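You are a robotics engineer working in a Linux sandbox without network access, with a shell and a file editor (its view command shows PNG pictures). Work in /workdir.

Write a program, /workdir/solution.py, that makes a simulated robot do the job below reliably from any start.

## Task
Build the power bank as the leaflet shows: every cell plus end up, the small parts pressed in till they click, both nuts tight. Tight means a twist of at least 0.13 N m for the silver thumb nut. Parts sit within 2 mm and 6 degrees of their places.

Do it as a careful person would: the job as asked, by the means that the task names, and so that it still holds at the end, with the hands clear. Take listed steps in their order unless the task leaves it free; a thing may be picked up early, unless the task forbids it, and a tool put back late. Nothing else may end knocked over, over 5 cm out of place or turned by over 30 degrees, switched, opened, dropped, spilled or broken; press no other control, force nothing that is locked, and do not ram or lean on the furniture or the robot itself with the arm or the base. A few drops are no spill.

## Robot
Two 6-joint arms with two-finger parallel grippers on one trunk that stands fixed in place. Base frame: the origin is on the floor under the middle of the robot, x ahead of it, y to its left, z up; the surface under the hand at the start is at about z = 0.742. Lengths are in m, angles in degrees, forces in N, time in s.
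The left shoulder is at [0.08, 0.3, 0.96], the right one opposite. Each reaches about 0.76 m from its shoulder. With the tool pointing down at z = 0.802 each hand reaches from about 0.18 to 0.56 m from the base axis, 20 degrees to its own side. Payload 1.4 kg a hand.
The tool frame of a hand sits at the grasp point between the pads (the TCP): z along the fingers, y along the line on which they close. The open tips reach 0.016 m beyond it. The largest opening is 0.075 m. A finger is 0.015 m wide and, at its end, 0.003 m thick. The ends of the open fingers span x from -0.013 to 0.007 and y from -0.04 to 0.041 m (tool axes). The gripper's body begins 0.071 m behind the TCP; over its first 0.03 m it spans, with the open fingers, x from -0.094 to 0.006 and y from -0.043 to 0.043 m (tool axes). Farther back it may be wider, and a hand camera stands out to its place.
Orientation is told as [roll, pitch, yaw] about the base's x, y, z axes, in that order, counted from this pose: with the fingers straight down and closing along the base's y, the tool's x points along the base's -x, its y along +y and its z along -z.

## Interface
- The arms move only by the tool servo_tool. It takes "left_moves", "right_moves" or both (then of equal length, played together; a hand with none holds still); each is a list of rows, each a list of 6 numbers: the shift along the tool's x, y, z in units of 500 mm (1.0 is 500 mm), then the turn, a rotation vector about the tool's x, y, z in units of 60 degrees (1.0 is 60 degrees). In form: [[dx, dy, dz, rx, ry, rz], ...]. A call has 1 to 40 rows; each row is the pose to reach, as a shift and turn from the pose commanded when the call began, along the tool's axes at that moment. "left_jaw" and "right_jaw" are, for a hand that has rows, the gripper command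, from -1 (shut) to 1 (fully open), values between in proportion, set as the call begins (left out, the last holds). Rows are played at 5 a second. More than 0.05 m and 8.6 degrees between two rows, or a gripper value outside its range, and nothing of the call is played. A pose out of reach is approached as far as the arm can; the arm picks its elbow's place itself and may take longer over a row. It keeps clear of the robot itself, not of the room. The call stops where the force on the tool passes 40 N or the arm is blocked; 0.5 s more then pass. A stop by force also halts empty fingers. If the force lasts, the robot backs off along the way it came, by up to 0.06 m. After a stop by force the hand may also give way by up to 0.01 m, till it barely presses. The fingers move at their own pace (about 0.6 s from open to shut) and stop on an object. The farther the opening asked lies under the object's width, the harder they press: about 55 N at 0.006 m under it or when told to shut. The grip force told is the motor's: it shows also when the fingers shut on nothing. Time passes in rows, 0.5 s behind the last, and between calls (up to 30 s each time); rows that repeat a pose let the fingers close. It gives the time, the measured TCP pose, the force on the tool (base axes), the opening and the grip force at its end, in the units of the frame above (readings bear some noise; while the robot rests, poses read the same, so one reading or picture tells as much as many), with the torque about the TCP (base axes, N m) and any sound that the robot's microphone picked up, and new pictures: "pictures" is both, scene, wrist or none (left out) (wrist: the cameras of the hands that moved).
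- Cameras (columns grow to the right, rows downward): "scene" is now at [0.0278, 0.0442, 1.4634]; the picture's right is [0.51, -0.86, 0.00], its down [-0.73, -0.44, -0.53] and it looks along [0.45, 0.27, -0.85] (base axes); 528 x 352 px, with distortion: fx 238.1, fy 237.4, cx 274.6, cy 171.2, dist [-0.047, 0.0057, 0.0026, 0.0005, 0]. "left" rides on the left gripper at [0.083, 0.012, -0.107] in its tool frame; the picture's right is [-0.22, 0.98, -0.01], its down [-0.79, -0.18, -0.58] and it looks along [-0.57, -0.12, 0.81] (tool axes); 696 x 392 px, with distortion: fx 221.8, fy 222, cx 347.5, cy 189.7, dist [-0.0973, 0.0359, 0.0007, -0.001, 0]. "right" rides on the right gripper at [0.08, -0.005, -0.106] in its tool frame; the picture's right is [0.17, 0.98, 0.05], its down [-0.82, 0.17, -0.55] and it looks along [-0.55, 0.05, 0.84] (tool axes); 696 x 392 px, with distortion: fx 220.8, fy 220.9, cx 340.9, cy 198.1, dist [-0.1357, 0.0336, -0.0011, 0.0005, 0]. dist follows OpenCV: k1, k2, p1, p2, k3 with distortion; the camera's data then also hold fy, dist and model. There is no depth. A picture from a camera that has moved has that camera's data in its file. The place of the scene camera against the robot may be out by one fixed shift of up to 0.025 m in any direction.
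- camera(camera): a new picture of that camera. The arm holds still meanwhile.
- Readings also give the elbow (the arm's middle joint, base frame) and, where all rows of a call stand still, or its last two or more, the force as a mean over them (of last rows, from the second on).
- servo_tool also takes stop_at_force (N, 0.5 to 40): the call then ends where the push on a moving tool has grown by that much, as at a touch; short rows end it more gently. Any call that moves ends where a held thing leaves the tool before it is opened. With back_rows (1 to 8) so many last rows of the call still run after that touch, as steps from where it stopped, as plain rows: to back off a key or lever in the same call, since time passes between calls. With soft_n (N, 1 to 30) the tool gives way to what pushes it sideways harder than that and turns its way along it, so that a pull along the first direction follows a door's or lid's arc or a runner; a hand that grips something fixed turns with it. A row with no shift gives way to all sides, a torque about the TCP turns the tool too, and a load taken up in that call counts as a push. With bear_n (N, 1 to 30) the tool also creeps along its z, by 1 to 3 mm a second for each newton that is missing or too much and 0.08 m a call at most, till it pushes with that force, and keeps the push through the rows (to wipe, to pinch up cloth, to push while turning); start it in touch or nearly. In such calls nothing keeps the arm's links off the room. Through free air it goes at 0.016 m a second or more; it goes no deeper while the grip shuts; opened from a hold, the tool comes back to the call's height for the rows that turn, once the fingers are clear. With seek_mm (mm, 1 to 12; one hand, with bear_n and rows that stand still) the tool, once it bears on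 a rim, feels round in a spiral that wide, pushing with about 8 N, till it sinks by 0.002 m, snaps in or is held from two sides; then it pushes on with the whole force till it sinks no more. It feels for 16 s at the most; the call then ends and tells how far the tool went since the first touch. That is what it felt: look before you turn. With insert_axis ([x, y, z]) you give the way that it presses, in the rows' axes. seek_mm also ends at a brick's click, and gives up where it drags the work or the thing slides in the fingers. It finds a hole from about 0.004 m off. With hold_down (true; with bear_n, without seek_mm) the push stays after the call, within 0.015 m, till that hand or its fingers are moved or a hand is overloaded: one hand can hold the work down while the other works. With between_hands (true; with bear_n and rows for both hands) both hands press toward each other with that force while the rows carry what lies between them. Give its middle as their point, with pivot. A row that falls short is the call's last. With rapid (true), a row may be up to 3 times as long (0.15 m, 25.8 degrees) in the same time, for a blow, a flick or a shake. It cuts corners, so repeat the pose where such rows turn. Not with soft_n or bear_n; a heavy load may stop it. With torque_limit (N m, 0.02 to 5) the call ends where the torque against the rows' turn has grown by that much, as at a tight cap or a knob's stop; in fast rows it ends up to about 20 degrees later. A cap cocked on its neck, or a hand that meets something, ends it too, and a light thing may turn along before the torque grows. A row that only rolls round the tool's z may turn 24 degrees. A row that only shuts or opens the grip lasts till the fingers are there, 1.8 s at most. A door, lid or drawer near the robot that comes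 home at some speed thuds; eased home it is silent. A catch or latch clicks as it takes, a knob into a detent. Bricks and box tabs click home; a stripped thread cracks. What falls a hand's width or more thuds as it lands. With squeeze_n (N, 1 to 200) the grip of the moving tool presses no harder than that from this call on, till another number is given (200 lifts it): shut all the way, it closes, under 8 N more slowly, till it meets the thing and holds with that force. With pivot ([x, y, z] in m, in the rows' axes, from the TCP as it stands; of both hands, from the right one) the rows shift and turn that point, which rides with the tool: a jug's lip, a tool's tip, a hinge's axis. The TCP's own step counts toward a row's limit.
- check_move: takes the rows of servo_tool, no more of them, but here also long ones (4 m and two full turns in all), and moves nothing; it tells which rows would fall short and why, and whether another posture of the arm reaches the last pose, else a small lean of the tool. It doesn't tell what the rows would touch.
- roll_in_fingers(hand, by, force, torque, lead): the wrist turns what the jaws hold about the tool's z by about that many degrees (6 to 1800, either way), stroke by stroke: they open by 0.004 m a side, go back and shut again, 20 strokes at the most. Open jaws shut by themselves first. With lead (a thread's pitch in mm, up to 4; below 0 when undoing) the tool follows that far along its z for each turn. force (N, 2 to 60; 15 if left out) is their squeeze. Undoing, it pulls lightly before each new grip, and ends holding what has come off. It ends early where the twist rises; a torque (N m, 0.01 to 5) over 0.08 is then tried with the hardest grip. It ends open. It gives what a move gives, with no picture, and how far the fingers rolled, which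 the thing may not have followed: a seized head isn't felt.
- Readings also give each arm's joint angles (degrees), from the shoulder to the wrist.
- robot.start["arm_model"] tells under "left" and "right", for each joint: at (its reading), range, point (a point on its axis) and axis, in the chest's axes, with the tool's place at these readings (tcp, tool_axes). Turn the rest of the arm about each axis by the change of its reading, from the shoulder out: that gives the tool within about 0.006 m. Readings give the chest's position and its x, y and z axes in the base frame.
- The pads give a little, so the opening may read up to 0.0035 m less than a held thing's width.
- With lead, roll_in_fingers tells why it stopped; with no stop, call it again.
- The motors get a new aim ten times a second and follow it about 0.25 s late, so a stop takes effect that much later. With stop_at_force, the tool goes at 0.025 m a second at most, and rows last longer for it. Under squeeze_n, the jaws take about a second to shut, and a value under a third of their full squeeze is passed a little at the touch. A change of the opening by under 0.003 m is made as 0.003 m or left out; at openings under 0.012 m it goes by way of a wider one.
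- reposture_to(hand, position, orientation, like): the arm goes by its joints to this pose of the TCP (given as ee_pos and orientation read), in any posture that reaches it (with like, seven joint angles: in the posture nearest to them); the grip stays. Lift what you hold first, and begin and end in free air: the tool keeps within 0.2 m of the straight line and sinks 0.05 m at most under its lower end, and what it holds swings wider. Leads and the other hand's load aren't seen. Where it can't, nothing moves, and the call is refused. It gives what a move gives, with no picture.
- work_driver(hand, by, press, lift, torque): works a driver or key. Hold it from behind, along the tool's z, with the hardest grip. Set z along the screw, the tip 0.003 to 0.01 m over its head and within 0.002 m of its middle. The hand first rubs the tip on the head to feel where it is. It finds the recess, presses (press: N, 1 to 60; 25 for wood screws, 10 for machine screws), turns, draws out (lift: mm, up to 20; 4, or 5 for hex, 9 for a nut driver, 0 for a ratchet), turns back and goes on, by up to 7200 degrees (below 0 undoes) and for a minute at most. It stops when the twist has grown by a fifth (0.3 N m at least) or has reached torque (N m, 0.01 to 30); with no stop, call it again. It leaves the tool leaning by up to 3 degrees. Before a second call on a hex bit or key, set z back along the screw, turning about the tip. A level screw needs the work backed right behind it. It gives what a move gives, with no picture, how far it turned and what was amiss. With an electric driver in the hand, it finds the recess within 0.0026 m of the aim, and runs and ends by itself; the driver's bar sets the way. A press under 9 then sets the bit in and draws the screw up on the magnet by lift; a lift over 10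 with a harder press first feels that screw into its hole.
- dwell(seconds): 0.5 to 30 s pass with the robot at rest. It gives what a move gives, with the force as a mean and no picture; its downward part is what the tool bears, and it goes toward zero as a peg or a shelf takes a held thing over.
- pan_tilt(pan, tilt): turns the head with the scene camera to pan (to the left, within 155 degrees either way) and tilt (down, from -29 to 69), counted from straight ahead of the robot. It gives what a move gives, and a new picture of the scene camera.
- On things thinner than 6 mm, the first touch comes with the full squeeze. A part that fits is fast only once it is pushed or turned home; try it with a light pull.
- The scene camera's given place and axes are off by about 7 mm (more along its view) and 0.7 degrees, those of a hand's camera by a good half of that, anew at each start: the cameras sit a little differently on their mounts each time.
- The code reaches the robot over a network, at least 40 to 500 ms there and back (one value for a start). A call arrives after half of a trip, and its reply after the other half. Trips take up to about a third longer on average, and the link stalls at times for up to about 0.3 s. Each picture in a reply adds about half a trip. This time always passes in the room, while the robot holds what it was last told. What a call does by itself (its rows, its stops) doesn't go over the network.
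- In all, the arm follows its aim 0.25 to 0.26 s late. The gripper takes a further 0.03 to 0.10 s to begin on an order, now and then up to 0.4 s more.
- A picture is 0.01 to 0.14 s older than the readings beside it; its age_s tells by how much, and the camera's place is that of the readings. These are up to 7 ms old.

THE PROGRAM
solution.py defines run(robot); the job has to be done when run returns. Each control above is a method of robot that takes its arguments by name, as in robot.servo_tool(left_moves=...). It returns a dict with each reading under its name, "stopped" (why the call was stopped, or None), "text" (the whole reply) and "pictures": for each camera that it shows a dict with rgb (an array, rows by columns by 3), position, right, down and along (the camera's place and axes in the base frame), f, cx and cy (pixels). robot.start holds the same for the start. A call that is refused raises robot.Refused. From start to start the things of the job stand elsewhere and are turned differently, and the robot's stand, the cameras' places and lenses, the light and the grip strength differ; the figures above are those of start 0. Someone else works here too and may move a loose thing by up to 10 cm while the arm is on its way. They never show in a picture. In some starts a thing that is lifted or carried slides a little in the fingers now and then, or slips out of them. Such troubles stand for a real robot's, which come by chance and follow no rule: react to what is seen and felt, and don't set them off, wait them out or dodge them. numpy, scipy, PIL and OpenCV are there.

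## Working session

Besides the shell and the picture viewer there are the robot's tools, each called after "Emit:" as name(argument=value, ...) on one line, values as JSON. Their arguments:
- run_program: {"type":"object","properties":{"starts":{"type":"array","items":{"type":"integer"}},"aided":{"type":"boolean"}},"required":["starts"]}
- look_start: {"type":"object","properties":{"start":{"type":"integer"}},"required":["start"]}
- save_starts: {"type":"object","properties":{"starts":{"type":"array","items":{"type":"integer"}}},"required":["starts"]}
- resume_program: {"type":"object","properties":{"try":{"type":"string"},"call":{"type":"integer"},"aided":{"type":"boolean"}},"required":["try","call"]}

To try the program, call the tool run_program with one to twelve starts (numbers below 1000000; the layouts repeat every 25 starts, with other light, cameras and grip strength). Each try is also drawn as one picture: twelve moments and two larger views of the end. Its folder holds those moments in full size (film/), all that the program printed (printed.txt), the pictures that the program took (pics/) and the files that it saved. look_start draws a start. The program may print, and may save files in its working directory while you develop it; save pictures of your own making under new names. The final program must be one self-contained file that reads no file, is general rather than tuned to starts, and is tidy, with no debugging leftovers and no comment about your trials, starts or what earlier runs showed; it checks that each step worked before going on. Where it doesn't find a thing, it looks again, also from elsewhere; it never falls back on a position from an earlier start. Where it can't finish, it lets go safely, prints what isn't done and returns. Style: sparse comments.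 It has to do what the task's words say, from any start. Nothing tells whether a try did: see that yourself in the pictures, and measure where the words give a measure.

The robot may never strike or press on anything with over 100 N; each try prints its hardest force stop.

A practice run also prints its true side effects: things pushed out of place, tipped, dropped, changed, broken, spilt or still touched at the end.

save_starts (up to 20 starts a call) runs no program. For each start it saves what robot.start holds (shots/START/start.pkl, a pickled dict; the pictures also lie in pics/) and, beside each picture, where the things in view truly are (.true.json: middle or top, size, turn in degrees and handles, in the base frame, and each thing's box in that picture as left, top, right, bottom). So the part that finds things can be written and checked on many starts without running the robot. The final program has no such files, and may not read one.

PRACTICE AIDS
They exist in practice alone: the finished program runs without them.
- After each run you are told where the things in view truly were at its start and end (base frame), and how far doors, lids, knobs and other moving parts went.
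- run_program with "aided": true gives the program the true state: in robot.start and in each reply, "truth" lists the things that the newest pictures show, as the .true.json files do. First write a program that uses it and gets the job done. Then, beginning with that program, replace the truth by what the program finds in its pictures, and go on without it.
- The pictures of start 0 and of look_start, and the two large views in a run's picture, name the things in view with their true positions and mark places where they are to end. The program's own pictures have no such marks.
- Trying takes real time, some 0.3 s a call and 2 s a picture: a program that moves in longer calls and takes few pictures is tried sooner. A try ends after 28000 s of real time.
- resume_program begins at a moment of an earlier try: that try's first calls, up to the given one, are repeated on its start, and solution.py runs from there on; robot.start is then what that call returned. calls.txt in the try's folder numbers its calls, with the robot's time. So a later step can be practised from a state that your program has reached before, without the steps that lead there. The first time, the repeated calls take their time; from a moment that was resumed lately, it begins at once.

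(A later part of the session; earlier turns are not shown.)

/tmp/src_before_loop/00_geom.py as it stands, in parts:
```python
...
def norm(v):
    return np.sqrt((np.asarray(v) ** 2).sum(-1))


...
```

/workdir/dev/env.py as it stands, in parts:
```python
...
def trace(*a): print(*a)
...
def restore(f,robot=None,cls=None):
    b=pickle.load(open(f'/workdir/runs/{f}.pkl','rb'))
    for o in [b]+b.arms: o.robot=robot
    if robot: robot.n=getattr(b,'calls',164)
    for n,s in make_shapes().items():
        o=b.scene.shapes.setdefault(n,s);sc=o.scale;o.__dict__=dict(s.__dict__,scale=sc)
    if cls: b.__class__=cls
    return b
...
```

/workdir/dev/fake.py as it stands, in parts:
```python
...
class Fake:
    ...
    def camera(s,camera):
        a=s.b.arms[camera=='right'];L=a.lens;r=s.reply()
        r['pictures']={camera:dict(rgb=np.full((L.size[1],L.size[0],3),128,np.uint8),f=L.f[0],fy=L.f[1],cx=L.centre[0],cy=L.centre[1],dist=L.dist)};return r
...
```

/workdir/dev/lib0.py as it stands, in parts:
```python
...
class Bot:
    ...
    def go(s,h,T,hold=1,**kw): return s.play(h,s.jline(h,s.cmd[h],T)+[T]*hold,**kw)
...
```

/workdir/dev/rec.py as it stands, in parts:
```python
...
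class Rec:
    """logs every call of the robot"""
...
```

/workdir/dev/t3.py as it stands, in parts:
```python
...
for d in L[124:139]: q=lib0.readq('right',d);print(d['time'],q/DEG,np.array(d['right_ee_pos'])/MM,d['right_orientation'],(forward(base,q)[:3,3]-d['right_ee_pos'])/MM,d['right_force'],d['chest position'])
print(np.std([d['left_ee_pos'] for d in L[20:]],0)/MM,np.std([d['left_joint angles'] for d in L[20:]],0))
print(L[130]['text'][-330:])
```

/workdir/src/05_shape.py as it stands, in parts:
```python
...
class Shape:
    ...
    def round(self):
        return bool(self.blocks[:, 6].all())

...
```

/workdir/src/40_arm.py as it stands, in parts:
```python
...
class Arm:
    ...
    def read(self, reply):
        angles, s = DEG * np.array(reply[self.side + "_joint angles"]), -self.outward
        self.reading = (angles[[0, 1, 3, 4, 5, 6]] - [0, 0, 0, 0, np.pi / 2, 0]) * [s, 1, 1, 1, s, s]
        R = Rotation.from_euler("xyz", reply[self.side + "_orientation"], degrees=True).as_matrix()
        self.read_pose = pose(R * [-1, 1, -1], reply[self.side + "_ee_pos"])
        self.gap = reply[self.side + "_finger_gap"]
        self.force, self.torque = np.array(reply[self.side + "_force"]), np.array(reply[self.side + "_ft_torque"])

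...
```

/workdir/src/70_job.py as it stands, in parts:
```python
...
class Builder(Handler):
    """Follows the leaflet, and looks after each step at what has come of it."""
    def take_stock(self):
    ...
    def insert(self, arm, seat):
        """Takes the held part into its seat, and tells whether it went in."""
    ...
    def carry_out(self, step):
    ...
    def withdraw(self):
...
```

```bash
cd /workdir; cat src/30_scene.py; cat dev/env.py dev/rec.py dev/ed.py
```

```text
# ---------------------------------------------------------------- finding things

def table_tilt(points):
    """The rotation that makes the flat patches near each other lie level."""
    steps = (points[:, None] - points).reshape(-1, 3)
    steps, slope = steps[(norm(steps) < 0.12) & (abs(steps[:, 2]) < 4 * MM)], np.zeros(2)
    for tolerance in np.geomspace(2 * MM, 0.4 * MM, 40):
        weighted = steps[:, :2] * np.exp(-((steps[:, 2] - steps[:, :2] @ slope) / tolerance) ** 2 / 2)[:, None]
        slope = np.linalg.solve(weighted.T @ steps[:, :2], weighted.T @ steps[:, 2])
    return Rotation.from_rotvec([-slope[1], slope[0], 0]).as_matrix()


def leaning_boards(points, level):
    """The leaflets, as solid slabs fitted to the landmarks above the table."""
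    points, boards = points[points[:, 2] > level + 0.035], []
    while len(points) > 30 and len(boards) < 2:
        a, b, c = points[RANDOM.integers(len(points), size=(3, 400))]
        normals = unit(np.cross(b - a, c - a))
        near = (abs(points @ normals.T - (a * normals).sum(1)) < 3 * MM) & (abs(abs(normals[:, 2]) - 0.5) < 0.3)
        on = near[:, near.sum(0).argmax()]
        if on.sum() < 25:
            break
        on &= norm(points - np.median(points[on], axis=0)) < 0.3
        middle = points[on].mean(0)
        normal = np.linalg.svd(points[on] - middle, full_matrices=False)[2][2]
        normal = normal * np.sign(normal[2])
        side = unit(np.cross(UP, normal))
        T = pose(np.c_[side, np.cross(normal, side), normal], middle)
        left, right = np.percentile((points[on] - middle) @ side, (0.5, 99.5)) / MM
        boards.append(Thing(Shape("leaflet").solid(-250, 0, right - left + 50, 440, ((left + right) / 2, 0)), T))
        points = points[boards[-1].shape.distance(T, points) > 0.03]
    return boards


class Mosaic:
    """How well the views agree on colours and edges, at each place over the table."""

    PITCH, BORDER = 2.5 * MM, 50

    def __init__(self, views, low, high):
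        self.views, self.maps = views, {}
        self.grid = np.stack(np.meshgrid(*(np.arange(a, b, self.PITCH) for a, b in zip(low, high))), -1)

    def blend(self, z, values, power):
        coarse = self.grid[::4, ::4] + 1.5 * self.PITCH
        points, votes, total = np.dstack([coarse, np.full(coarse.shape[:2], z)]), 0, 4.0
        for view in self.views:
            uv, weight = (cv2.resize(a.astype("f"), None, fx=4, fy=4)[:len(self.grid), :self.grid.shape[1]]
                          for a in (view.project(points), norm(points - view.eye) ** -power))
            weight = np.atleast_3d(weight * (view.room(uv) > 0))
            votes, total = votes + weight * np.atleast_3d(values(view, uv)), total + weight
        return votes / total

    def layer(self, cue, z):
        z = round(z / (4 * MM)) * 4 * MM
        if (cue, z) not in self.maps:
            if cue in COLOURS:
                layer = self.blend(z, lambda view, uv: view.shows(cue, uv), 2)[..., 0]
            else:
                tone = np.log(self.blend(z, lambda view, uv: sample(view.rgb, uv) / view.calibration.white.astype("f"), 4) + 0.2)
                slope = cv2.Scharr(tone, -1, 1, 0, scale=1 / 32) + 1j * cv2.Scharr(tone, -1, 0, 1, scale=1 / 32)
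                layer = (slope ** 2).sum(2) / ((abs(slope) ** 2).sum(2) + 0.002)
            self.maps[cue, z] = np.pad(layer, self.BORDER)
        return self.maps[cue, z]

    def at(self, cue, points):
        return sample(self.layer(cue, points[0, 2]), (points[:, :2] - self.grid[0, 0]) / self.PITCH + self.BORDER)

    def share(self, cue, points, weights=None):
        rows, columns = self.grid.shape[:2]
        cells = (points[:, :2] / self.PITCH).round().astype(int) + self.BORDER
        parts = (self.layer(cue, z)[v:v + rows, u:u + columns] for (u, v), z in zip(cells, points[:, 2]))
        return sum(parts if weights is None else map(np.multiply, parts, weights.tolist())).real / len(points)

    def candidates(self, shape, rests, count):
        """The likeliest poses of the shape, which lies as in one of the rests, turned about the vertical."""
        best, which, poses = np.zeros(self.grid.shape[:2], "f"), np.zeros(self.grid.shape[:2], int), []
        for rest in rests:
            spots = {colour: points for colour, points in shape.spots_seen(rest, rest[:3, 3] + UP).items() if colour != "dim"}
            edges, tangents, weights = shape.edges_seen(rest, rest[:3, 3] + 0.2 * UP)
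            few = np.s_[::len(edges) // 40 + 1]
            turns = 1 if shape.round and abs(rest[2, 2]) > 0.9 else 24 if Thing(shape, rest).radius < 0.03 else 60
            for angle in np.arange(turns if spots else 0) * 2 * np.pi / turns:
                T = spin(2, angle) @ rest
                shares = [self.share(colour, apply(T, points)) + 0.1 for colour, points in spots.items()]
                score = np.prod(shares, axis=0) ** (1 / len(shares)) - 0.1
                normals = tangents[few] @ T[:3, :3].T @ [1j, 1, 0]
                score *= 0.1 + np.maximum(self.share("edges", apply(T, edges[few]), normals ** 2 * weights[few] / weights.mean()), 0)
                which[score > best], best = len(poses), np.maximum(best, score)
                poses.append(T)
        v, u = np.nonzero((best == cv2.dilate(best, np.ones((9, 9)))) & (best > max(0.02, 0.2 * best.max())))
        cells = sorted(zip(v, u), key=best.__getitem__, reverse=True)[:count]
        return [Thing(shape, shift(*self.grid[cell]) @ poses[which[cell]], best[cell]) for cell in cells]


def resting(shape, R, z):
    box = corners(*shape.bounds()) @ R.T
    return pose(R, (*-box.mean(0)[:2], z - box[:, 2].min()))


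def merit(thing):
    return thing.rating * (1 if thing.upright else 0.9)


class Scene:
    """The table, the holder, the parts and what else stands about."""

    AREA = (0.1, -0.7), (0.85, 0.85)

    def __init__(self, views):
        self.views, self.shapes, self.things, self.risers = list(views), make_shapes(), [], []
        self.level, self.landmarks = rough_alignment(views), Landmarks()
        self.add_landmarks(views, UP, self.level + np.arange(-0.02, 0.036, 0.002))
        stand = about(np.array([0.5, 0, self.level]), table_tilt(self.landmarks.points))
        self.landmarks = Landmarks()
        for view in views:
            view.T, view.calibration.stand = stand @ view.T, stand
            view.mask_hand(2)
        self.add_landmarks(views, UP, self.level + np.arange(-0.02, 0.036, 0.002))
        facing = rot(2, -12 * DEG) @ rot(1, -55 * DEG) @ UP
        self.add_landmarks(views, facing, facing @ [0.75, 0, self.level] + np.arange(-0.15, 0.15, 0.003))
        self.boards = leaning_boards(self.landmarks.points, self.level)
        balance_white(views, self.level)

    def add_landmarks(self, views, normal, depths):
        for view in views:
            nearest = sorted(self.views, key=lambda other: norm(other.eye - view.eye))
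            self.landmarks.extend(view, nearest[1:11], normal, depths)
        for _ in range(2):
            self.landmarks.refine(self.views)

    def named(self, name):
        return [thing for thing in self.things if thing.shape.name == name]

    def loose(self, name=None):
        return [t for t in self.things if t.shape.name in ([name] if name else PARTS) and t not in self.stack]

    def clearance(self, balls, skip=(), table=True, room=0.03):
        if table:
            heights = balls @ [0, 0, 1, -1] - self.level
            low = balls[heights < room + 0.02]
            to_clutter = self.clutter.query(low[:, :3], distance_upper_bound=0.08)[0] - low[:, 3] - 0.01
            room = min(heights.min(), to_clutter.min(initial=room))
        for thing in self.things + self.boards + self.risers:
            near = balls[norm(balls[:, :3] - thing.middle) - balls[:, 3] < thing.radius + room]
            if len(near) and thing not in skip:
                room = min(room, (thing.shape.distance(thing.T, near[:, :3]) - near[:, 3]).min())
        return room

    def inside(self, points, skip):
        hit = np.zeros(points.shape[:-1], bool)
        for thing in {*self.things, *self.boards, *self.risers} - {skip}:
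            near = norm(points - thing.middle) < thing.radius
            hit[near] |= thing.shape.distance(thing.T, points[near]) < 0
        return hit

    def free_spots(self, thing):
        """Places on the bare table and on the risers where the thing may be set down."""
        room = max(thing.shape.bounds()[1, :2]) * 0.8
        cells = np.argwhere(self.bare[::8, ::8] > room) * 8 * Mosaic.PITCH
        places = [(*(self.AREA[0] + cell[::-1]), self.level) for cell in cells]
        places = [p for p in places if self.clearance(np.array([[*p, 0]]) + [0, 0, 0.01, 0], [thing], False, 1) > room + 0.015]
        places += [riser.T[:3, 3] for riser in self.risers if min(riser.radius / thing.radius, 1) > 0.3
                   and self.clearance(moved(riser.T, np.zeros((1, 4))), [thing, riser], False, 1) > 0.02]
        return pose(p=np.reshape(places, (-1, 3)))

    def map_table(self, mosaic):
        """Notes the bare table about the work, the risers, and where unknown things lie."""
        table, mat = (mosaic.share(colour, np.array([[0, 0, self.level]])) for colour in ("table", "mat"))
        bare = (table > 0.6).astype(np.uint8)
        cells = [(apply(thing.T, corners(*thing.shape.bounds()))[:, :2] - self.AREA[0]) / mosaic.PITCH for thing in self.things]
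        known = cv2.fillConvexPoly(0 * bare, cv2.convexHull(np.concatenate(cells).astype(np.int32)), 1)
        known = cv2.distanceTransform(1 - known, cv2.DIST_L2, 3) * mosaic.PITCH < 0.1
        self.bare = cv2.distanceTransform(bare * known, cv2.DIST_L2, 3) * mosaic.PITCH
        self.risers = [Thing(Shape("riser").solid(-9, 0, *1.15 * thing.shape.bounds()[1, :2] / MM), thing.T)
                       for thing in self.things if thing.T[2, 3] > self.level + 7 * MM and thing.shape.name in ON_RISERS]
        points = mosaic.grid[::4, ::4][cv2.blur(table + mat, (5, 5))[::4, ::4] < 0.25]
        points = np.c_[points, np.full(len(points), self.level + 0.01)]
        self.note_clutter(points[apply(inv(self.holder.T), points)[:, 0] > 0.25])

    def note_clutter(self, points):
        self.clutter = cKDTree(points[np.min([t.shape.distance(t.T, points) for t in self.things], axis=0) > 0.03])

    def move_stack(self, base, before):
        for thing in self.stack:
            if thing is not base:
                thing.T = base.T @ inv(before) @ thing.T

    def is_free(self, thing):
        """Whether the thing is clear of all that is known, and neither on nor under a loose part."""
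        room = max(min(np.subtract(*thing.shape.bounds()[::-1])) / 2 - 3 * MM, MM)
        column = thing.middle + np.arange(-20, 21, 2)[:, None] * MM * UP
        return (all(board.shape.distance(board.T, thing.middle) > -0.02 for board in self.boards)
                and all(other.shape.distance(other.T, column if other in self.loose() else thing.middle).min() > room
                        and norm(other.middle - thing.middle) > 8 * MM for other in self.things if other is not thing))

    def refine(self, thing, views, flat=3.0, height=2.5):
        search(thing.doubt(flat, height, 1, 7), views, self.things)
        fit([thing.doubt(3, height, 1, 4)], views, self.things)
        thing.rating = likeness(thing, views, self.things)(thing.T[None], 0)[0]
        return thing

    def identify(self, thing, views):
        """The best of all the ways in which the thing may lie about its place."""
        shape, found = thing.shape, [thing]
        jitter = pose(p=RANDOM.normal(0, [2 * MM + 0.05 * thing.radius] * 2 + [2 * MM], (40, 3)))
        floor = max(apply(thing.T, corners(*shape.bounds()))[:, 2].min(), self.level + MM)
        others = [other for other in self.things if other is not thing]
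        for R in shape.lies:
            turns = spin(2, np.arange(1 if shape.round and abs(R[2, 2]) > 0.9 else 18) * 20 * DEG)
            trials = [Thing(shape, T) for T in shift(*thing.middle[:2]) @ turns @ resting(shape, R, floor)]
            ratings = [likeness(trial, views[:3], others)(jitter @ trial.T, 1.5 * MM).max() for trial in trials]
            found += [self.refine(trials[k], views, 3 + 50 * thing.radius) for k in np.argsort(ratings)[-2:]]
        evidence = [(merit(t) - 0.2) * sum((outline(view, t, others)[2] ** 2).sum() for view in views) for t in found]
        trace(" lies", thing, [(round(t.T[2, 2]), round(100 * t.rating), round(e)) for t, e in zip(found, evidence)])
        return found[np.argmax(evidence)] if max(evidence) > 0 else max(found, key=merit)

    def open_share(self, thing, mosaic):
        """How much of what lies around the thing is table, mat, wood or something known."""
        ring, ways = apply(thing.T, thing.shape.balls()[:, :3]), compass(12)
        ring = (*thing.middle[:2], ring[:, 2].min()) + ways * (((ring - thing.middle) @ ways.T).max(0) + 8 * MM)[:, None]
        known = np.min([other.shape.distance(other.T, ring) for other in self.things], axis=0) < 6 * MM
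        return np.minimum(known + sum(mosaic.at(colour, ring) for colour in ("table", "mat", "wood")) / 0.7, 1).mean()

    def candidates(self, mosaic, name, wanted, any_lie):
        shape, on_stack = self.shapes[name], max(2 * t.middle[2] - t.T[2, 3] - self.level for t in self.stack[1:] or self.things[1:2]) / MM
        lifts = [11.5] if name in ON_RISERS else [0] if name in ("rack", "sleeve") else [1, 5]
        rests = [resting(shape, R, self.level + lift * MM) for R in shape.lies[:4 if any_lie else 1]
                 for lift in ({*lifts, 1, 5, 18, on_stack} if any_lie else lifts)]
        trials = [t for t in mosaic.candidates(shape, rests, 100) if norm(t.middle - self.holder.middle) < 0.65 and self.is_free(t)]
        scores, found = [thing.rating for thing in trials[:12]], []
        for thing, score in zip(trials, scores):
            trust, views = min(score / min(scores[:wanted]) + 0.2, 1), best_views(mosaic.views, thing, 7)
            if len(views) > 1 and trust > 0.7:
                self.refine(thing, views, 3 + 50 * thing.radius, 4 if any_lie else 2.5)
                found.append((thing, trust * min(self.open_share(thing, mosaic) + 0.15, 1)))
        found.sort(key=lambda item: -merit(item[0]) * item[1])
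        for thing, trust in found[:wanted + 1]:
            if any_lie or thing.radius < 0.025:
                thing = self.identify(thing, best_views(mosaic.views, thing, 7))
            thing.rating *= trust
            yield thing

    def missing(self):
        return {name: count - len(self.named(name)) for name, count in {"rack": 1, **PARTS}.items() if count > len(self.named(name))}

    def find_parts(self, mosaic, any_lie=False, least=0.25):
        """Adds the missing things that the mosaic's views show, and returns them."""
        known = len(self.things)
        for name, wanted in self.missing().items():
            found = sorted(self.candidates(mosaic, name, wanted, any_lie), key=merit, reverse=True)
            trace("found", [(t, round(100 * merit(t))) for t in found])
            for thing in found:
                if merit(thing) > least + 0.07 * (not thing.upright) and name in self.missing() and self.is_free(thing):
                    self.things.append(thing)
        return self.things[known:]

    def find_holder(self, mosaic):
        shape, best = self.shapes["holder in jig"], (0.3, None, None)
        rests = [shift(z=self.level + z) for z in np.arange(-12, 12, 4) * MM]
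        for trial, scale in itertools.product(mosaic.candidates(shape, rests, 3), (0.95 * MM, MM, 1.05 * MM)):
            shape.scale, thing = scale, Thing(shape, trial.T)
            views = best_views(mosaic.views, thing, 6)
            best = max(best, (search(thing.doubt(3, 4, 0.05, 4), views), thing, scale), key=lambda item: item[0])
        trace("holder", best)
        if best[1] is None:
            raise Trouble("the cell holder is not to be seen")
        _, both, shape.scale = best
        views = best_views(mosaic.views, both, 14)
        fit([both.doubt(3, 3, 0.05, 3)], views, (), (3, 2, 2, 1.5), rescale=True)
        for other in self.shapes.values():
            other.scale = shape.scale
        self.level = both.T[2, 3] - 7.5 * shape.scale
        self.holder, jig = (Thing(self.shapes[name], both.T).doubt(1, 0.2, 0.05, 1) for name in ("holder", "jig"))
        self.things, self.stack = [self.holder, jig], [self.holder]
        fit(self.things, views)
import sys,glob,time,pickle,os
os.environ['OMP_NUM_THREADS']=os.environ['OPENBLAS_NUM_THREADS']='1'
sys.path.insert(0,'/workdir/dev');sys.path.insert(0,'/workdir')
def trace(*a): print(*a)
for _f in sorted(glob.glob('/workdir/src/*.py')): exec(compile(open(_f).read(),_f,'exec'))
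np.set_printoptions(precision=2,suppress=True,linewidth=200)
from data import load,gn,scatter
import lib0
def survey_views(run):
    L=load(run);cal={}
    for h in('left','right'):
        cal[h]=Calibration(lib0.BASE[h],inv(lib0.readT(h,L[0]))@camera_pose(L[0]['pictures'][h]))
    V=[View(d['pictures'][h],cal[h],lib0.readq(h,d),d[h+'_finger_gap']) for d in L[1:] for h in d['pictures'] if h!='scene']
    return L,cal,V
def dense(s):
    L,cal,V=survey_views(f'/workdir/runs/{s}');f=f'/workdir/runs/{s}/dense.pkl'
    if not os.path.exists(f):
        z=rough_alignment([v for v in V if v.eye[2]>0.95][::2])
        for v in V: v.T=v.calibration.camera(v.q)[0]
        M=Landmarks()
        for rnd in range(2):
            for i,v in enumerate(V[rnd::2]):
                O=sorted(V,key=lambda o:norm(o.eye-v.eye))[1:16]
                M.extend(v,O,UP,z+np.arange(-0.02,0.03,0.002))
                if rnd:
                    n=rot(2,-6*DEG)@rot(1,-58*DEG)@UP;M.extend(v,O,n,n@[0.72,0,z]+np.arange(-0.08,0.08,0.003))
            M.refine(V);M.refine(V)
        pickle.dump(([v.T for v in V],{h:cal[h].values for h in cal}),open(f,'wb'))
    Ts,vals=pickle.load(open(f,'rb'))
    for v,T in zip(V,Ts): v.T=T
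    for h in cal: cal[h].values=vals[h]
    return L,cal,V
def ortho(V,T,w,h,res,n=12,minc=0.4,gamma=1.0):
    """median picture of the plane z=0 of frame T; x right, y up"""
    gx,gy=np.meshgrid(np.arange(-w/2,w/2,res),np.arange(h/2,-h/2,-res));G=apply(T,np.stack([gx,gy,0*gx],-1));c=T[:3,3]
    sc=[(unit(v.eye-c)@T[:3,2])/norm(v.eye-c)*((v.room(v.project(G[::20,::20]))>0).mean()>0.9)*(unit(v.eye-c)@T[:3,2]>minc) for v in V]
    S=[]
    for i in np.argsort(sc)[::-1][:n]:
        if sc[i]<=0 and S: break
        v=V[i];uv=v.project(G);a=sample(v.rgb,uv,cv2.INTER_CUBIC).astype('f')*(150/np.median(v.rgb[v.free>0][::20],0));a[v.room(uv)==0]=np.nan;S.append(a)
    return (255*np.clip(np.nan_to_num(np.nanmean(S,0))/255,0,1)**gamma).astype(np.uint8)[...,::-1].copy()
def ticks(im,res,step=5):
    H,W=im.shape[:2]
    for k in range(-40,41):
        d=k*step*MM/res;l=9 if k%2==0 else 4
        for a,b in(((W/2+d,0),(W/2+d,l)),((W/2+d,H),(W/2+d,H-l)),((0,H/2+d),(l,H/2+d)),((W,H/2+d),(W-l,H/2+d))): cv2.line(im,tuple(int(round(x)) for x in a),tuple(int(round(x)) for x in b),(0,0,255) if k==0 else (0,255,255))
    return im
def sheet(ims,out,width=1500):
    x=y=hh=0;M=np.zeros((4000,width,3),np.uint8)
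    for im in ims:
        h,w=im.shape[:2]
        if x+w>width: x,y,hh=0,y+hh+2,0
        M[y:y+h,x:x+w]=im;x+=w+2;hh=max(hh,h)
    cv2.imwrite(out,M[:y+hh])
def lookat(v,c,w,h,res,gamma=0.7,im=None):
    """re-projects a view onto an upright virtual camera looking at c; returns picture and projector"""
    z=unit(np.array(c)-v.eye);x=unit(np.cross(z,UP));y=np.cross(z,x);d=norm(c-v.eye)
    gx,gy=np.meshgrid(np.arange(-w/2,w/2,res),np.arange(-h/2,h/2,res));uv=v.project(c+gx[...,None]*x+gy[...,None]*y)
    a=sample(v.rgb,uv,cv2.INTER_CUBIC).astype('f')*(150/np.median(v.rgb[v.free>0][::20],0));a[((uv<0)|(uv>v.lens.size)).any(-1)]=0
    def pr(P):
        Q=np.asarray(P)-v.eye;return (np.stack([Q@x,Q@y],-1)*d/(Q@z)[...,None]+[w/2,h/2])/res
    return (255*np.clip(a/255,0,1)**gamma).astype(np.uint8)[...,::-1].copy(),pr
NAMES={'black top plate':'top plate','blue charge board':'charge board','green round cell':'green cell','pink round cell':'pink cell','silver thumb nut':'nut','square lamp chip':'lamp chip','teal case sleeve':'sleeve','white port block':'port block','yellow contact plate':'contact plate','white lamp dome':'dome','red push button':'button'}
def show(v,things,others=(),px=240,gamma=0.7,w=None,c=None,aspect=0.8):
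    t=things[0];w=w or 2.3*t.radius;im,pr=lookat(v,t.middle if c is None else c,w,w*aspect,w/px,gamma)
    for t,col in zip(things,[(0,0,255),(0,255,0),(255,0,255)]*9):
        for u in pr(apply(t.T,outline(v,t,{*others,*things})[0])):
            if 0<=u[0]<im.shape[1]-1 and 0<=u[1]<im.shape[0]-1: im[int(u[1]):int(u[1])+2,int(u[0]):int(u[0])+2]=col
    return im
def measure(pairs,others):
    """pairs: (thing, views); prints corrections of each rim and line"""
    sh=pairs[0][0].shape;E=sh.edges.copy();ids={t:i for i,t in enumerate(dict.fromkeys(sh.tags))};sh.edges[:,7]=np.sign(E[:,7])*[ids[t]+1 for t in sh.tags];R={}
    for thing,views in pairs:
        for v in views:
            P,Tn,W=outline(v,thing,others)
            if len(P)<4: continue
            uv,n,f,su,pl=edge_offsets(v,thing.T,P,Tn,2.5);pull=(v.slopes(apply(thing.T,P),sh.scale*thing.T[:3,:3].T)@n[...,None])[...,0]
            for t,i in ids.items():
                k=W==i+1;p=P[k]/sh.scale
                if t[0]=='rim': o=np.cross(Tn[k],UP);J=np.c_[pull[k],(pull[k]*o)[:,:2]/2]
                else: o=unit(np.cross(Tn[k],np.cross(p-t[1:4],Tn[k])))*(t[7]>0);J=np.c_[pull[k],(pull[k]*o).sum(1)/2,0*f[k]]
                R.setdefault(t,[]).append(np.c_[J,f[k],(su*pl)[k],pl[k]])
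    sh.edges=E
    for t,a in R.items():
        a=np.concatenate(a);x=np.zeros(5)
        if a[:,6].sum()<5: continue
        for it in range(15): r=a[:,5]-a[:,:5]@x;w=a[:,6]/(1+(r/0.4)**2);x=np.linalg.solve((a[:,:5].T*w)@a[:,:5]+0.3*np.eye(5),(a[:,:5].T*w)@a[:,5])
        print(' ',t[0],*[f'{z:g}' for z in t[1:]],'|',*[f'{z:.1f}' for z in x],'ok %.2f'%(a[abs(r)<.5,6].sum()/a[:,7].sum()))
def compare(sc,truth):
    """rigidly aligns truth to the found things; prints misses"""
    A=[(NAMES[t['name']],np.array(t['centre']),t) for t in truth if t['name'] in NAMES];X=np.eye(4)
    for tol in(0.05,0.02,0.008,0.005):
        P=[]
        for n,c,t in A:
            m=min(sc.named(n),key=lambda a:norm(a.middle-apply(X,c)),default=None);P.append((c,m.middle if m else c+1,m))
        a,b=np.array([p[0] for p in P]),np.array([p[1] for p in P]);k=norm(apply(X,a)-b)<tol
        R=Rotation.align_vectors(b[k]-b[k].mean(0),a[k]-a[k].mean(0))[0].as_matrix();X=pose(R,b[k].mean(0)-R@a[k].mean(0))
    e=(b-apply(X,a))/MM;z0=min(t['foot_top_z'][0] for t in truth);sz=[t['size'][0] for t in truth if t['name']=='black top plate']
    bad=[(n,np.round(d).tolist()) for (n,c,t),d in zip(A,e) if norm(d)>3.5]+[(n,'yaw') for (n,c,t),p in zip(A,P) if p[2] and n in('top plate','contact plate','charge board') and abs(wrap(heading(p[2].T)-t['yaw']*DEG))>0.1]
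    print('  tilt',X[:2,2]/DEG,'level %.1f'%((sc.level-apply(X,[*sc.holder.T[:2,3],z0])[2])/MM),'size %.1f'%(116*sc.holder.shape.scale/MM),sz,'rms',e[k].std(0),'BAD',bad,'missing',[n for n,c in {'rack':1,**PARTS}.items() if len(sc.named(n))<c])
    return X
def save(b,name):
    r=b.robot;b.calls=r.n
    for o in [b]+b.arms: o.robot=None
    pickle.dump(b,open(name+'.pkl','wb'));print('SAVED',name,'call',r.n)
    for o in [b]+b.arms: o.robot=r
def restore(f,robot=None,cls=None):
    b=pickle.load(open(f'/workdir/runs/{f}.pkl','rb'))
    for o in [b]+b.arms: o.robot=robot
    if robot: robot.n=getattr(b,'calls',164)
    for n,s in make_shapes().items():
        o=b.scene.shapes.setdefault(n,s);sc=o.scale;o.__dict__=dict(s.__dict__,scale=sc)
    if cls: b.__class__=cls
    return b
def snap(b,ts,ims,w=.13,px=300):
    for a in b.arms: ims.append(show(b.look(a),ts,b.scene.things,px,w=w))
    sheet(ims,'/workdir/v/a.png')
def placed(b,run,calls=None):
    """the hand pictures of a run, placed by the landmarks of state b: {call: view}"""
    out={}
    for d in load(f'/workdir/runs/{run}',False)[1:]:
        for a in b.arms:
            if a.side in d['pictures'] and (calls is None or d['n'] in calls):
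                p=d['pictures'][a.side];p['rgb']=cv2.imread(p['file'])[...,::-1].copy();a.read(d)
                v=View(p,a.calibration,a.reading,a.gap);v.mask_hand(2);b.scene.landmarks.place(v);v.side=a.side;out[d['n']]=v
    return out
import json,os
class Rec:
    """logs every call of the robot"""
    def __init__(s,robot):
        s._r=robot;s.start=robot.start;s.Refused=robot.Refused;s._f=open('log.jsonl','w');s.n=0;s.truth=robot.start.get('truth');s.tag=''
        s._note('start',{},robot.start)
    def _note(s,name,kw,r):
        d={k:v for k,v in r.items() if k not in('pictures','arm_model')};d.update(call=name,n=s.n,kw=kw,pics=list(r.get('pictures') or []),tag=s.tag)
        if r.get('truth'): s.truth=r['truth']
        s._f.write(json.dumps(d,default=lambda a:a.tolist())+'\n');s._f.flush()
    def __getattr__(s,name):
        f=getattr(s._r,name)
        def g(**kw):
            r=f(**kw);s.n+=1;s._note(name,kw,r);return r
        return g
    def tr(s,key):
        return ' '.join(f"[{' '.join(str(round(1000*x)) for x in t['centre'])} z{round(1000*t['foot_top_z'][0])}-{round(1000*t['foot_top_z'][1])} T{t['tilt']} y{t['yaw']:.0f}]" for t in s.truth or [] if key in t['name'])
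import glob
def sub(a,b,n=1):
    hits=[f for f in sorted(glob.glob('/workdir/src/*.py')) if a in open(f).read()]
    c=sum(open(f).read().count(a) for f in hits)
    if c!=n and n: print('!! FOUND',c,'of',a[:70].replace('\n','|'));return
    for f in hits: s=open(f).read();open(f,'w').write(s.replace(a,b))
def span(a,b,new):
    """replaces from a up to (not including) b"""
    hits=[f for f in sorted(glob.glob('/workdir/src/*.py')) if a in open(f).read()]
    if len(hits)!=1 or open(hits[0]).read().count(a)!=1: print('!! SPAN',hits,a[:60]);return
    s=open(hits[0]).read();i=s.index(a);j=s.index(b,i+1) if b else len(s);open(hits[0],'w').write(s[:i]+new+s[j:])
```

```bash
cd /workdir; cat dev/st.py dev/top.py dev/plan.py dev/d.py dev/fake.py; cat src/25_fit.py
```

```text
from d import *
def why(b,t):
    best=(-9,'reach');sc=b.scene;G=grasps(t)
    for a in b.arms:
        T=t.T@np.array([g.approach for g in G]);c=b.strain(a,T,.005)
        for k in np.argsort(c)[:min(150,np.isfinite(c).sum())]:
            q=a.joints(T[k]);B=a.balls(q,a.hand(G[k].opening));r=b.clearance(a,q,a.hand(G[k].opening),[t])
            if r>best[0]:
                o=min([((x.shape.distance(x.T,B[:,:3])-B[:,3]).min(),str(x)) for x in sc.things+sc.boards+sc.risers if x is not t]+[((B[:,2]-B[:,3]).min()-sc.level,'table'),((sc.clutter.query(B[:,:3])[0]-B[:,3]-.01).min(),'clutter')])
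                best=(r,o[1],round(np.arccos(-T[k][2,2])/DEG))
    return f'{best[0]/MM:.0f} {best[1:]} r{min(norm((t.middle-a.base)[:2]) for a in b.arms)/MM:.0f}'
if __name__=='__main__':
  for s in sys.argv[1:]:
    robot,b=begin(None,f'off/{s}',Dry);sc=b.scene;o=[]
    for t in sc.loose():
        if not t.upright: t.T=shift(*t.middle[:2])@spin(2,heading(t.T))@resting(t.shape,np.eye(3),sc.level)
    for st in STEPS:
        seat=Seat(st,sc);p=min((b.choose_grasp(t,seat.at(),seat.release,seat.hover) for t in sc.loose(st.name)),key=lambda p:p.cost);t=p.thing
        if p.cost>9: o.append(f'{st.name[:4]} {p.cost:.0f}: {why(b,t)};')
        t.T=seat.at();sc.stack.append(t)
    if o: print(s,*o,flush=True)
from st import *
def draw(b,c,w=.3,px=370,arm=None):
    sc=b.scene;g=np.linspace(w/2,-w/2,px);P=np.stack(np.broadcast_arrays(c[0]+g[:,None]-.04,c[1]+g[None],0),-1);im=np.full((px,px,3),200,np.uint8)
    im[sample(sc.bare,(P[...,:2]-sc.AREA[0])/Mosaic.PITCH)>0]=255
    for t in sc.boards+sc.things+sc.risers:
        if t in sc.boards or norm(t.middle-c)<w:
            z=sc.level+.005 if t in sc.boards else t.T[2,3]+.002 if t.shape.name in ON_RISERS else t.middle[2];d=t.shape.distance(t.T,P+z*UP)
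            im[d<0 if t not in sc.risers else abs(d)<.0006]=(0,0,255) if norm(t.middle-c)<.001 else (150,120,90)
    im[sc.clutter.query(P+(sc.level+.01)*UP)[0]<.003]=(0,160,255)
    for a in b.arms:
        for r in(.62,.67,.72): im[abs(norm((P-a.base)[...,:2])-r)<.0005]=(0,160,0)
    return im
def blame(b):
    C=collections.Counter();sc=b.scene
    def cl(a,q,hand,skip=()):
        r=Rig.clearance(b,a,q,hand,skip)
        if r<.0015 and RANDOM.random()<.05:
            B=a.balls(q,hand);C[min([((x.shape.distance(x.T,B[:,:3])-B[:,3]).min(),str(x)) for x in sc.things+sc.boards+sc.risers if x not in skip]+[((B[:,2]-B[:,3]).min()-sc.level,'table'),((sc.clutter.query(B[:,:3])[0]-B[:,3]-.01).min(),'clutter')])[1][:5]]+=1
        return r
    def ct(*a): C['touch']+=1;return Handler.choose_touch(b,*a)
    b.clearance=cl;b.choose_touch=ct;return C
if __name__=='__main__':
  ims=[]
  for s,n in eval(sys.argv[1]):
    robot,b=begin(None,f'off/{s}',Dry);skip(b,n);t=max(b.scene.loose(STEPS[n].name),key=lambda t:t.T[0,3]);im=draw(b,t.middle);cv2.putText(im,f'{s} {t}',(3,14),0,.5,(0,0,0));ims.append(im)
    C=blame(b);env.trace=lambda *a:a[0]=='coax' and print(*a[:5],a[6]);print(s,t,b.coax(t),dict(C),why(b,t))
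  sheet(ims,'/workdir/v/a.png')
from fake import *
import env,traceback
class V0: support=99
class Dry(Builder):
    def look(s,a):
        v=a.view=V0();v.tool=a.tool;v.eye=(a.tool@a.calibration.mount)[:3,3]
        if a.held: a.held.T=a.tool@a.grip
        return v
    def confirm(s,*a): pass
    def gauge(s,a,*x,**k): s.look(a)
    def review(s,t): s.unsure.remove(t);t.T=shift(*t.middle[:2])@max((spin(2,k*DEG)@resting(t.shape,R,s.scene.level) for R in t.shape.lies for k in range(0,360,5)),key=lambda T:T[:3,2]@t.T[:3,2])
    def inspect(s,t,seat): t.T=seat.nearest(t)
    def settle(s,a,goal,miss,tries=0): s.make_room(a,[goal]);s.follow(a,[a.aim_for(goal)]);s.look(a)
    def enter(s,a,seat,m,p): s.settle(a,a.joints(seat.at(m)@inv(a.grip)),0);return True
    def sink(s,a,seat,m): s.enter(a,seat,m,0)
    def pick(s,plan): s.robot.width=plan.grasp.width;Builder.pick(s,plan)
    def start_nut(s,a,seat,m): return s.enter(a,seat,m,.001)
    def twist_home(s,*a): return True
    def screw(s,nut,seat,h): nut.T=seat.at();a,G=s.choose_stroke(nut);s.straddle(a,nut,G[0]);s.back_off(a,nut);env.trace('stroke',len(G))
if __name__=='__main__':
  for s in sys.argv[1:]:
    L=[];env.trace=lambda *a:L.append(a);robot,b=begin(None,f'off/{s}',Dry);t0=time.time();sc=b.scene
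    for t in sc.loose():
        if not t.upright and 'cell' not in t.shape.name: t.T=shift(*t.middle[:2])@spin(2,heading(t.T))@resting(t.shape,np.eye(3),sc.level)
    if s=='22': t=max(sc.named('nut'),key=lambda t:t.T[0,3]);t.T=shift(*t.middle[:2])@resting(t.shape,rot(0,np.pi),sc.level+.0035)
    try:
        for st in STEPS:
            if 'cell' in st.name and s!='3': t=sc.loose(st.name)[0];t.T=Seat(st,sc).at();sc.stack.append(t)
            else: b.carry_out(st)
        b.withdraw();r='ok'
    except Trouble as e: r=f'FAIL {st.name}: {e}'
    except Exception: r=traceback.format_exc()[-500:]
    o=[f'{str(a[1])[:3]}{a[4]:.0f}' if a[0]=='plan' else f'[{str(a[1])[:3]}>{a[3]:.0f}]' if a[0]=='shunt' else f'~{str(a[1])[:3]} {a[3]:.0f} {norm(a[4][:2]):.0f}mm {a[4][5]:.0f}d L{a[6]}~' if a[0]=='coax' else f'<{a[1]}>' for a in L if a[0]=='plan' and 99>a[4]>7 or a[0] in('shunt','TROUBLE','coax') or a[0]=='stroke' and a[1]<20]
    print(s,r,round(time.time()-t0),'s',robot.n,*o[:16],flush=True)
import sys;sys.path.insert(0,'/workdir/dev')
from plan import *
def skip(b,n):
    for st in STEPS[:n]:
        t=b.scene.loose(st.name)[0];t.T=Seat(st,b.scene).at();b.scene.stack.append(t)
if __name__=='__main__':
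  for s,n,k in eval(sys.argv[1]):
    robot,b=begin(None,f'off/{s}',Dry);skip(b,n);seat=Seat(STEPS[n],b.scene)
    for i in range(k):
        try: b.advance(seat)
        except Trouble as e: print(e);break
from env import *
class Fake:
    """kinematic stand-in for smoke tests"""
    class Refused(Exception): pass
    def __init__(s): s.n=0;s.truth=[];s.rows=0
    def bind(s,b):
        s.b=b;s.cmd={a.side:a.command for a in b.arms};s.gap={a.side:a.gap for a in b.arms};return b
    def tr(s,k): return ''
    def reply(s,text=''):
        r={'text':text,'heard':text,'stopped':None};s.n+=1
        for a in s.b.arms:
            q=inverse(a.base,s.cmd[a.side])-a.bias;T=forward(a.base,q);k=-a.outward
            j=q*[k,1,1,1,k,k]+[0,0,0,0,np.pi/2,0]
            r.update({a.side+'_joint angles':np.insert(j,2,0)/DEG,a.side+'_orientation':Rotation.from_matrix(T[:3,:3]*[-1,1,-1]).as_euler('xyz',degrees=True),a.side+'_ee_pos':T[:3,3],
               a.side+'_finger_gap':s.gap[a.side],a.side+'_force':[0,0,0],a.side+'_ft_torque':[0,0,0]})
        return r
    def servo_tool(s,**kw):
        for a in s.b.arms:
            rows=kw.get(a.side+'_moves')
            if rows:
                assert len(rows)<=40;s.rows+=len(rows)
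                s.cmd[a.side]=s.cmd[a.side]@nudge(np.array(rows[-1])*np.repeat([.5,60*DEG],3))
                if a.side+'_jaw' in kw:
                    g=(kw[a.side+'_jaw']+1)*.0375
                    if g==0 and s.gap[a.side]>0:
                        P=apply(a.tool,PAD[::7]);ys=np.arange(0,.037,.00025)
                        g=max([2*ys[k].max() for t in s.b.scene.things if t.shape.name in PARTS and norm(t.middle-a.tool[:3,3])<t.radius+.02 for k in [t.shape.distance(t.T,P[:,None]+ys[:,None]*a.tool[:3,1]).min(0)<0] if k.any()]+[0])
                    s.gap[a.side]=g and (getattr(s,'width',g) if kw[a.side+'_jaw']==-1 else g)
        return s.reply('click')
    def camera(s,camera):
        a=s.b.arms[camera=='right'];L=a.lens;r=s.reply()
        r['pictures']={camera:dict(rgb=np.full((L.size[1],L.size[0],3),128,np.uint8),f=L.f[0],fy=L.f[1],cx=L.centre[0],cy=L.centre[1],dist=L.dist)};return r
def begin(robot,state,cls=None):
    from rec import Rec
    fake=robot is None;robot=Fake() if fake else Rec(robot);b=restore(state,robot,cls or Builder)
    for v in b.scene.views: v.__dict__.pop('colours',0)
    if fake: robot.bind(b)
    return robot,b


# ---------------------------------------------------------------- fitting shapes to pictures

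def nudges(twists):
    return pose(Rotation.from_rotvec(twists[:, 3:]).as_matrix(), twists[:, :3])


def blockers(view, thing, others):
    """The solids of all that may stand between the camera and the thing."""
    sight, planes = thing.middle - view.eye, [view.hands]
    for other in others:
        along = np.clip((other.middle - view.eye) @ sight / (sight @ sight), 0, 1)
        if other is not thing and norm(view.eye + along * sight - other.middle) < other.radius + along * thing.radius:
            planes.append(other.shape.planes(other.T) - [0, 0, 0, 0.3 * MM])
    return np.concatenate(planes)


def outline(view, thing, others):
    """The edge points that the view should show, in the thing's frame, with their directions and weights."""
    points, tangents, weights = thing.shape.edges_seen(thing.T, view.eye)
    world = apply(thing.T, points)
    k = (view.room(view.project(world)) > 2) & ~hidden(view.eye, world, blockers(view, thing, others))
    return points[k], tangents[k], weights[k]


def across(view, T, points, tangents):
    uv = view.project(apply(T, points))
    along = unit(view.project(apply(T, points + 0.2 * MM * tangents)) - uv)
    return uv, along[..., ::-1] * [1, -1]


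def edge_offsets(view, T, points, tangents, reach):
    """For each edge point: its pixel, the normal there, and how far along it the picture's edge lies."""
    uv, normals = across(view, T, points, tangents)
    along, steps = normals[:, ::-1] * [1, -1], np.arange(-reach - 1, reach + 1.1, 0.5)
    taps = uv[:, None, None] + steps[:, None, None] * normals[:, None, None] + [[-1], [0], [1]] * along[:, None, None]
    colours = sample(view.tone, taps, cv2.INTER_CUBIC)
    profile = colours.mean(2)
    slope = norm(profile[:, 2:] - profile[:, :-2])
    before, peak, after, steps = slope[:, :-2], slope[:, 1:-1], slope[:, 2:], steps[2:-2]
    contrast = peak / (profile[:, 2:-2].mean(2) + 0.25)
    valid = (peak > before) & (peak >= after) & (contrast > 0.03)
    valid &= peak > 0.7 * norm(colours[:, 2:-2, 2] - colours[:, 2:-2, 0])
    # A picture's edge belongs to the nearest of the shape's edges.
    apart = points - points[:, None]
    lengthwise = (apart * tangents[:, None]).sum(-1)
    gaps = uv @ normals.T - (uv * normals).sum(1)
    beside = ((abs(uv @ along.T - (uv * along).sum(1)) < 2.5).T & (abs(normals @ normals.T) > 0.9)
              & (norm(apart) ** 2 - lengthwise ** 2 > (0.9 * MM) ** 2))
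    left, right = (np.where(beside & (side * gaps.T > 0), side * gaps.T, 99).min(1, initial=99) for side in (-1, 1))
    merit = valid * contrast / (contrast + 0.1) * np.exp(-(steps / reach) ** 2)
    merit *= (steps > -left[:, None] / 2) & (steps < right[:, None] / 2)
    k = np.arange(len(uv)), merit.argmax(1)
    found = steps[k[1]] + 0.25 * (after[k] - before[k]) / np.maximum(2 * peak[k] - after[k] - before[k], 1e-6)
    sureness = (merit[k] > 0) * contrast[k] / (contrast[k] + 0.06)
    return uv, normals, np.where(merit[k] > 0, found, 0), sureness, np.clip(np.minimum(left, right) / 2 - 0.8, 0.05, 1)


def fit(things, views, others=(), reaches=(3, 2, 1.5), loose_views=False, rescale=False):
    """Moves the things, and the views if they are loose, within their doubt till the edges agree."""
    bodies = list(things) + (list(views) if loose_views else [])
    starts, size = [body.T for body in bodies], 6 * len(bodies)
    prior = linalg.block_diag(*[np.linalg.inv(body.cov) for body in bodies], 1e3 if rescale else 1e14)
    for reach in reaches:
        groups = []
        for thing, view in itertools.product(things, views):
            points, tangents, weights = outline(view, thing, {*others, *things})
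            if len(points) > 3:
                uv, normals, found, sureness, plain = edge_offsets(view, thing.T, points, tangents, reach)
                groups.append((thing, view, points / thing.shape.scale, uv + normals * found[:, None], normals,
                               weights * plain, sureness))
        for _ in range(3):
            H = prior.copy()
            g = prior @ np.r_[np.concatenate([offset(start, body.T) for start, body in zip(starts, bodies)]), 0]
            tally = {thing: np.array([0, 1e-9]) for thing in things}
            for thing, view, points, goals, normals, weights, sureness in groups:
                world = apply(thing.T, points * thing.shape.scale)
                error = ((view.project(world) - goals) * normals).sum(1)
                pull = (view.slopes(world, MM * np.eye(3)) @ normals[..., None])[..., 0] / MM
                J = np.zeros((len(error), size + 1))
                J[:, -1] = (pull * (world - thing.T[:3, 3])).sum(1)
                for body, sign in ((thing, 1), (view, -1))[:1 + loose_views]:
                    own, k = sign * pull @ body.T[:3, :3], 6 * bodies.index(body)
                    J[:, k:k + 6] = np.c_[own, np.cross(apply(inv(body.T), world), own)]
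                w = weights * sureness / (1 + (3 * error / reach) ** 2)
                w /= 0.25 ** 2 * (1 + w.sum() / 40)
                H, g = H + (J.T * w) @ J, g + (J.T * w) @ error
                tally[thing] += (weights * (sureness > 0) * (abs(error) < 0.8)).sum(), weights.sum()
            step = -np.linalg.solve(H, g)
            for body, twist in zip(bodies, step[:size].reshape(-1, 6)):
                body.T = body.T @ nudge(twist)
            for shape in {thing.shape for thing in things} if rescale else ():
                shape.scale *= 1 + step[-1]
    for k, thing in enumerate(things):
        thing.agreement, thing.seen = tally[thing][0] / tally[thing][1], tally[thing][1]
        thing.scatter = np.sqrt(np.diag(np.linalg.inv(H))[6 * k:6 * k + 6])


def likeness(thing, views, others):
    """A function that rates poses near the thing's present one by edges and colours."""
    sights = []
    for view in views:
        planes, spots = blockers(view, thing, others), {}
        for colour, points in thing.shape.spots_seen(thing.T, view.eye).items():
            world = apply(thing.T, points)
            shown = (view.room(view.project(world)) > 0) & ~hidden(view.eye, world, planes)
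            if shown.any():
                spots[colour] = points[shown]
        points, tangents, weights = outline(view, thing, others)
        few = np.s_[::len(points) // 90 + 1]
        sights.append((view, points[few], tangents[few], weights[few] ** 2, spots))

    def rate(poses, slack):
        edges, total, colours = np.zeros(len(poses)), 8.0, collections.defaultdict(list)
        for view, points, tangents, weights, spots in sights:
            uv, normals = across(view, poses, points, tangents)
            x, y = normals[..., 0], normals[..., 1]
            field = sample(view.edge_field(slack * view.lens.f[0] / norm(thing.middle - view.eye)), uv)
            edges += np.clip(field[..., 0] * (x * x - y * y) + field[..., 1] * 2 * x * y, 0, 1) @ weights
            total += weights.sum()
            for colour, points in spots.items():
                colours[colour].append(view.shows(colour, view.project(apply(poses, points))))
        shares = [(shown.sum(1) + 1) / (shown.shape[1] + 1.3) for shown in map(np.hstack, colours.values())] or [0]
        return edges / total * (0.2 + 0.8 * np.prod(shares, axis=0) ** (1 / len(shares)))

    return rate


def search(thing, views, others=(), count=200):
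    """Finds the best pose within the thing's doubt, from coarse to fine, and returns its rating."""
    rate, root = likeness(thing, views, others), np.linalg.cholesky(thing.cov)
    slack = max(norm(root[:3]).max(), 0.7 * thing.radius * norm(root[3:]).max())
    best, spread = np.zeros((1, 6)), 1.0
    while True:
        trials = np.r_[best, best[RANDOM.integers(len(best), size=count)] + spread * RANDOM.normal(size=(count, 6))]
        ratings = rate(thing.T @ nudges(trials @ root.T), 0.6 * slack * spread)
        best = trials[np.argsort(0.003 * norm(trials) ** 2 - ratings)[:count // 20]]
        spread *= 0.55
        if slack * spread < 0.3 * MM:
            break
    thing.T = thing.T @ nudge(root @ best[0])
    return rate(thing.T[None], 0)[0]


def best_views(views, thing, count):
    box = apply(thing.T, corners(*thing.shape.bounds()))
    worth = np.array([(view.room(view.project(box)) > 0).mean() ** 2 * view.lens.f[0] / norm(view.eye - thing.middle)
                      for view in views])
    ways, chosen = unit(np.array([view.eye for view in views]) - thing.middle), []
    while len(chosen) < count and worth.max() > 0:
        chosen.append(views[worth.argmax()])
        worth = worth * np.minimum(norm(ways - ways[worth.argmax()]) / 0.6, 1) ** 0.3
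    return chosen
```

```bash
cd /workdir; ls -la runs/off | head -5; df -h /workdir | tail -1; du -sh runs; ls runs/042*; head -3 runs/042*/calls.txt; cat src/20_map.py | grep -n "def \|^class \|self\.[a-z_]* *=" | head -40; cat src/10_view.py | grep -n "def \|^class \|^[A-Z]"
```

```text
total 68268
drwxr-xr-x  2 agent agent    4096 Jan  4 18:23 .
drwxr-xr-x 67 agent agent    4096 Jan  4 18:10 ..
-rw-r--r--  1 agent agent 2757569 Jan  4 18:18 0.pkl
-rw-r--r--  1 agent agent 2784697 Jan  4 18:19 1.pkl
/dev/vda        252G  4.3G   77G   6% /
2.4G	runs
but.pkl
calls.txt
dom.pkl
film
film.png
log.jsonl
nut.pkl
pics
printed.txt
solution.py
1 2.6 s servo_tool
2 7.0 s servo_tool
3 7.1 s camera
8:def standardise(values):
13:def reprojection(T, points, rays):
22:def block_rows(blocks, columns, count):
27:def adjust(views, points, sightings, tolerances):
64:def table_features(view, level):
83:def rough_alignment(views):
108:class Landmarks:
113:    def __init__(self):
114:        self.points, self.axes, self.patches = np.zeros((0, 3)), np.zeros((0, 2, 3)), np.zeros((0, 3, len(PATCH)), "f")
115:        self.origins, self.scatter = np.zeros((0, 3)), np.zeros((0, 3, 3))
117:    def keep(self, chosen):
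121:    def extend(self, view, others, normal, depths):
151:    def comparable(self, view, zoom, angle):
159:    def match(self, view, reach=0):
166:        def seen(at):
180:    def refine(self, views):
190:    def place(self, view):
5:class Lens:
6:    def __init__(self, picture):
15:    def limit(self):
18:    def radial(self, rr):
22:    def project(self, points):
31:    def rays(self, uv):
40:def camera_pose(picture):
45:def sample(image, uv, mode=cv2.INTER_LINEAR):
54:COLOURS = {"pink": (-25, 28, 0.22, 0.85, 0.3, 2), "green": (145, 197, 0.2, 0.8, 0.25, 2),
61:class View:
62:    def __init__(self, picture, calibration=None, q=None, gap=0.0):
70:    def eye(self):
74:    def tool(self):
77:    def mask_hand(self, margin=0):
88:    def project(self, points):
91:    def rays(self, uv):
94:    def on_level(self, uv, z):
98:    def room(self, uv):
101:    def grey(self, blur=0.6):
104:    def slopes(self, points, steps):
111:    def tone(self):
115:    def colours(self):
125:    def shows(self, colour, uv):
128:    def edge_field(self, blur):
133:    def blurred_edges(self, blur):
146:def balance_white(views, level):
```

```bash
cd /workdir; cat > dev/go.py <<'E'
from env import *
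import env,json,traceback
from rec import Rec
def key(r): return [*r['left_joint angles'],*r['right_joint angles'],r['time']/100]
class Dev(Builder):
    def advance(s,seat):
        r=s.robot;s.seat,s.calls=seat,r.n;V=[a.view for a in s.arms]
        for o in [s]+s.arms: o.robot=o.view=None
        f=os.path.abspath(f'st/{r.n}.pkl');pickle.dump(s,open(f,'wb'))
        print(json.dumps([f,key(r.last)]),file=open('/workdir/runs/index.txt','a'))
        for o in [s]+s.arms: o.robot=r
        for a,v in zip(s.arms,V): a.view=v
        env.trace('ADV',len(s.scene.stack)-1,seat.name,'t',round(r.last['time']),'cpu',round(time.process_time()))
        return Builder.advance(s,seat)
def state(f,robot=None):
    return restore(f.replace('/workdir/runs/','').replace('.pkl',''),robot,Dev)
def run(robot,upto=18,more=99):
    robot=Rec(robot);f=open('trace.txt','w');os.makedirs('st',exist_ok=True)
    env.trace=lambda *a:print(robot.n,*a,file=f,flush=True)
    try:
        if robot.start['time']>1:
            I=[json.loads(l) for l in open('/workdir/runs/index.txt')];p,k=min(I,key=lambda i:norm(np.subtract(i[1],key(robot.start))))
            env.trace('RESUME',p,norm(np.subtract(k,key(robot.start))));b=state(p,robot);S=env.Seat
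            def once(*a): env.Seat=S;return b.seat
            if any(a.held for a in b.arms): env.Seat=once
        else: b=Dev(robot);b.take_stock()
        try:
            for st in STEPS[len(b.scene.stack)-1:upto][:more]: b.carry_out(st)
            print('built',len(b.scene.stack)-1)
        except Trouble as e: print('FAIL',len(b.scene.stack)-1,st.name,e)
        b.withdraw()
    except Exception: print(traceback.format_exc()[-700:]);env.trace(traceback.format_exc())
    robot.camera(camera='scene');env.trace('END',round(robot.last['time']))
E
python - <<'E'
s=open('/workdir/dev/rec.py').read()
s=s.replace("        if r.get('truth'): s.truth=r['truth']\n","        if r.get('truth'): s.truth=r['truth']\n        if 'left_joint angles' in r and 'right_joint angles' in r: s.last=d\n")
open('/workdir/dev/rec.py','w').write(s)
E
cat > solution.py <<'E'
import sys
sys.path.insert(0, '/workdir/dev')
import go
def run(robot): go.run(robot)
E
python - <<'E'
import json
for l in open('/workdir/runs/042_start8/log.jsonl'):
    d=json.loads(l)
    if d['call']=='camera': print(d.keys());print(d['truth'][:2]);break
E
```

```text
dict_keys(['stopped', 'text', 'taken', 'truth', 'call', 'n', 'kw', 'pics', 'tag'])
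[{'name': 'teal case sleeve', 'centre': [0.482, -0.137, 0.803], 'size': [0.116, 0.054, 0.07], 'yaw': -129.0, 'tilt': 0, 'foot_top_z': [0.769, 0.838]}, {'name': 'black top plate', 'centre': [0.481, -0.137, 0.841], 'size': [0.116, 0.054, 0.006], 'yaw': -129.0, 'tilt': 0, 'foot_top_z': [0.838, 0.844]}]
```

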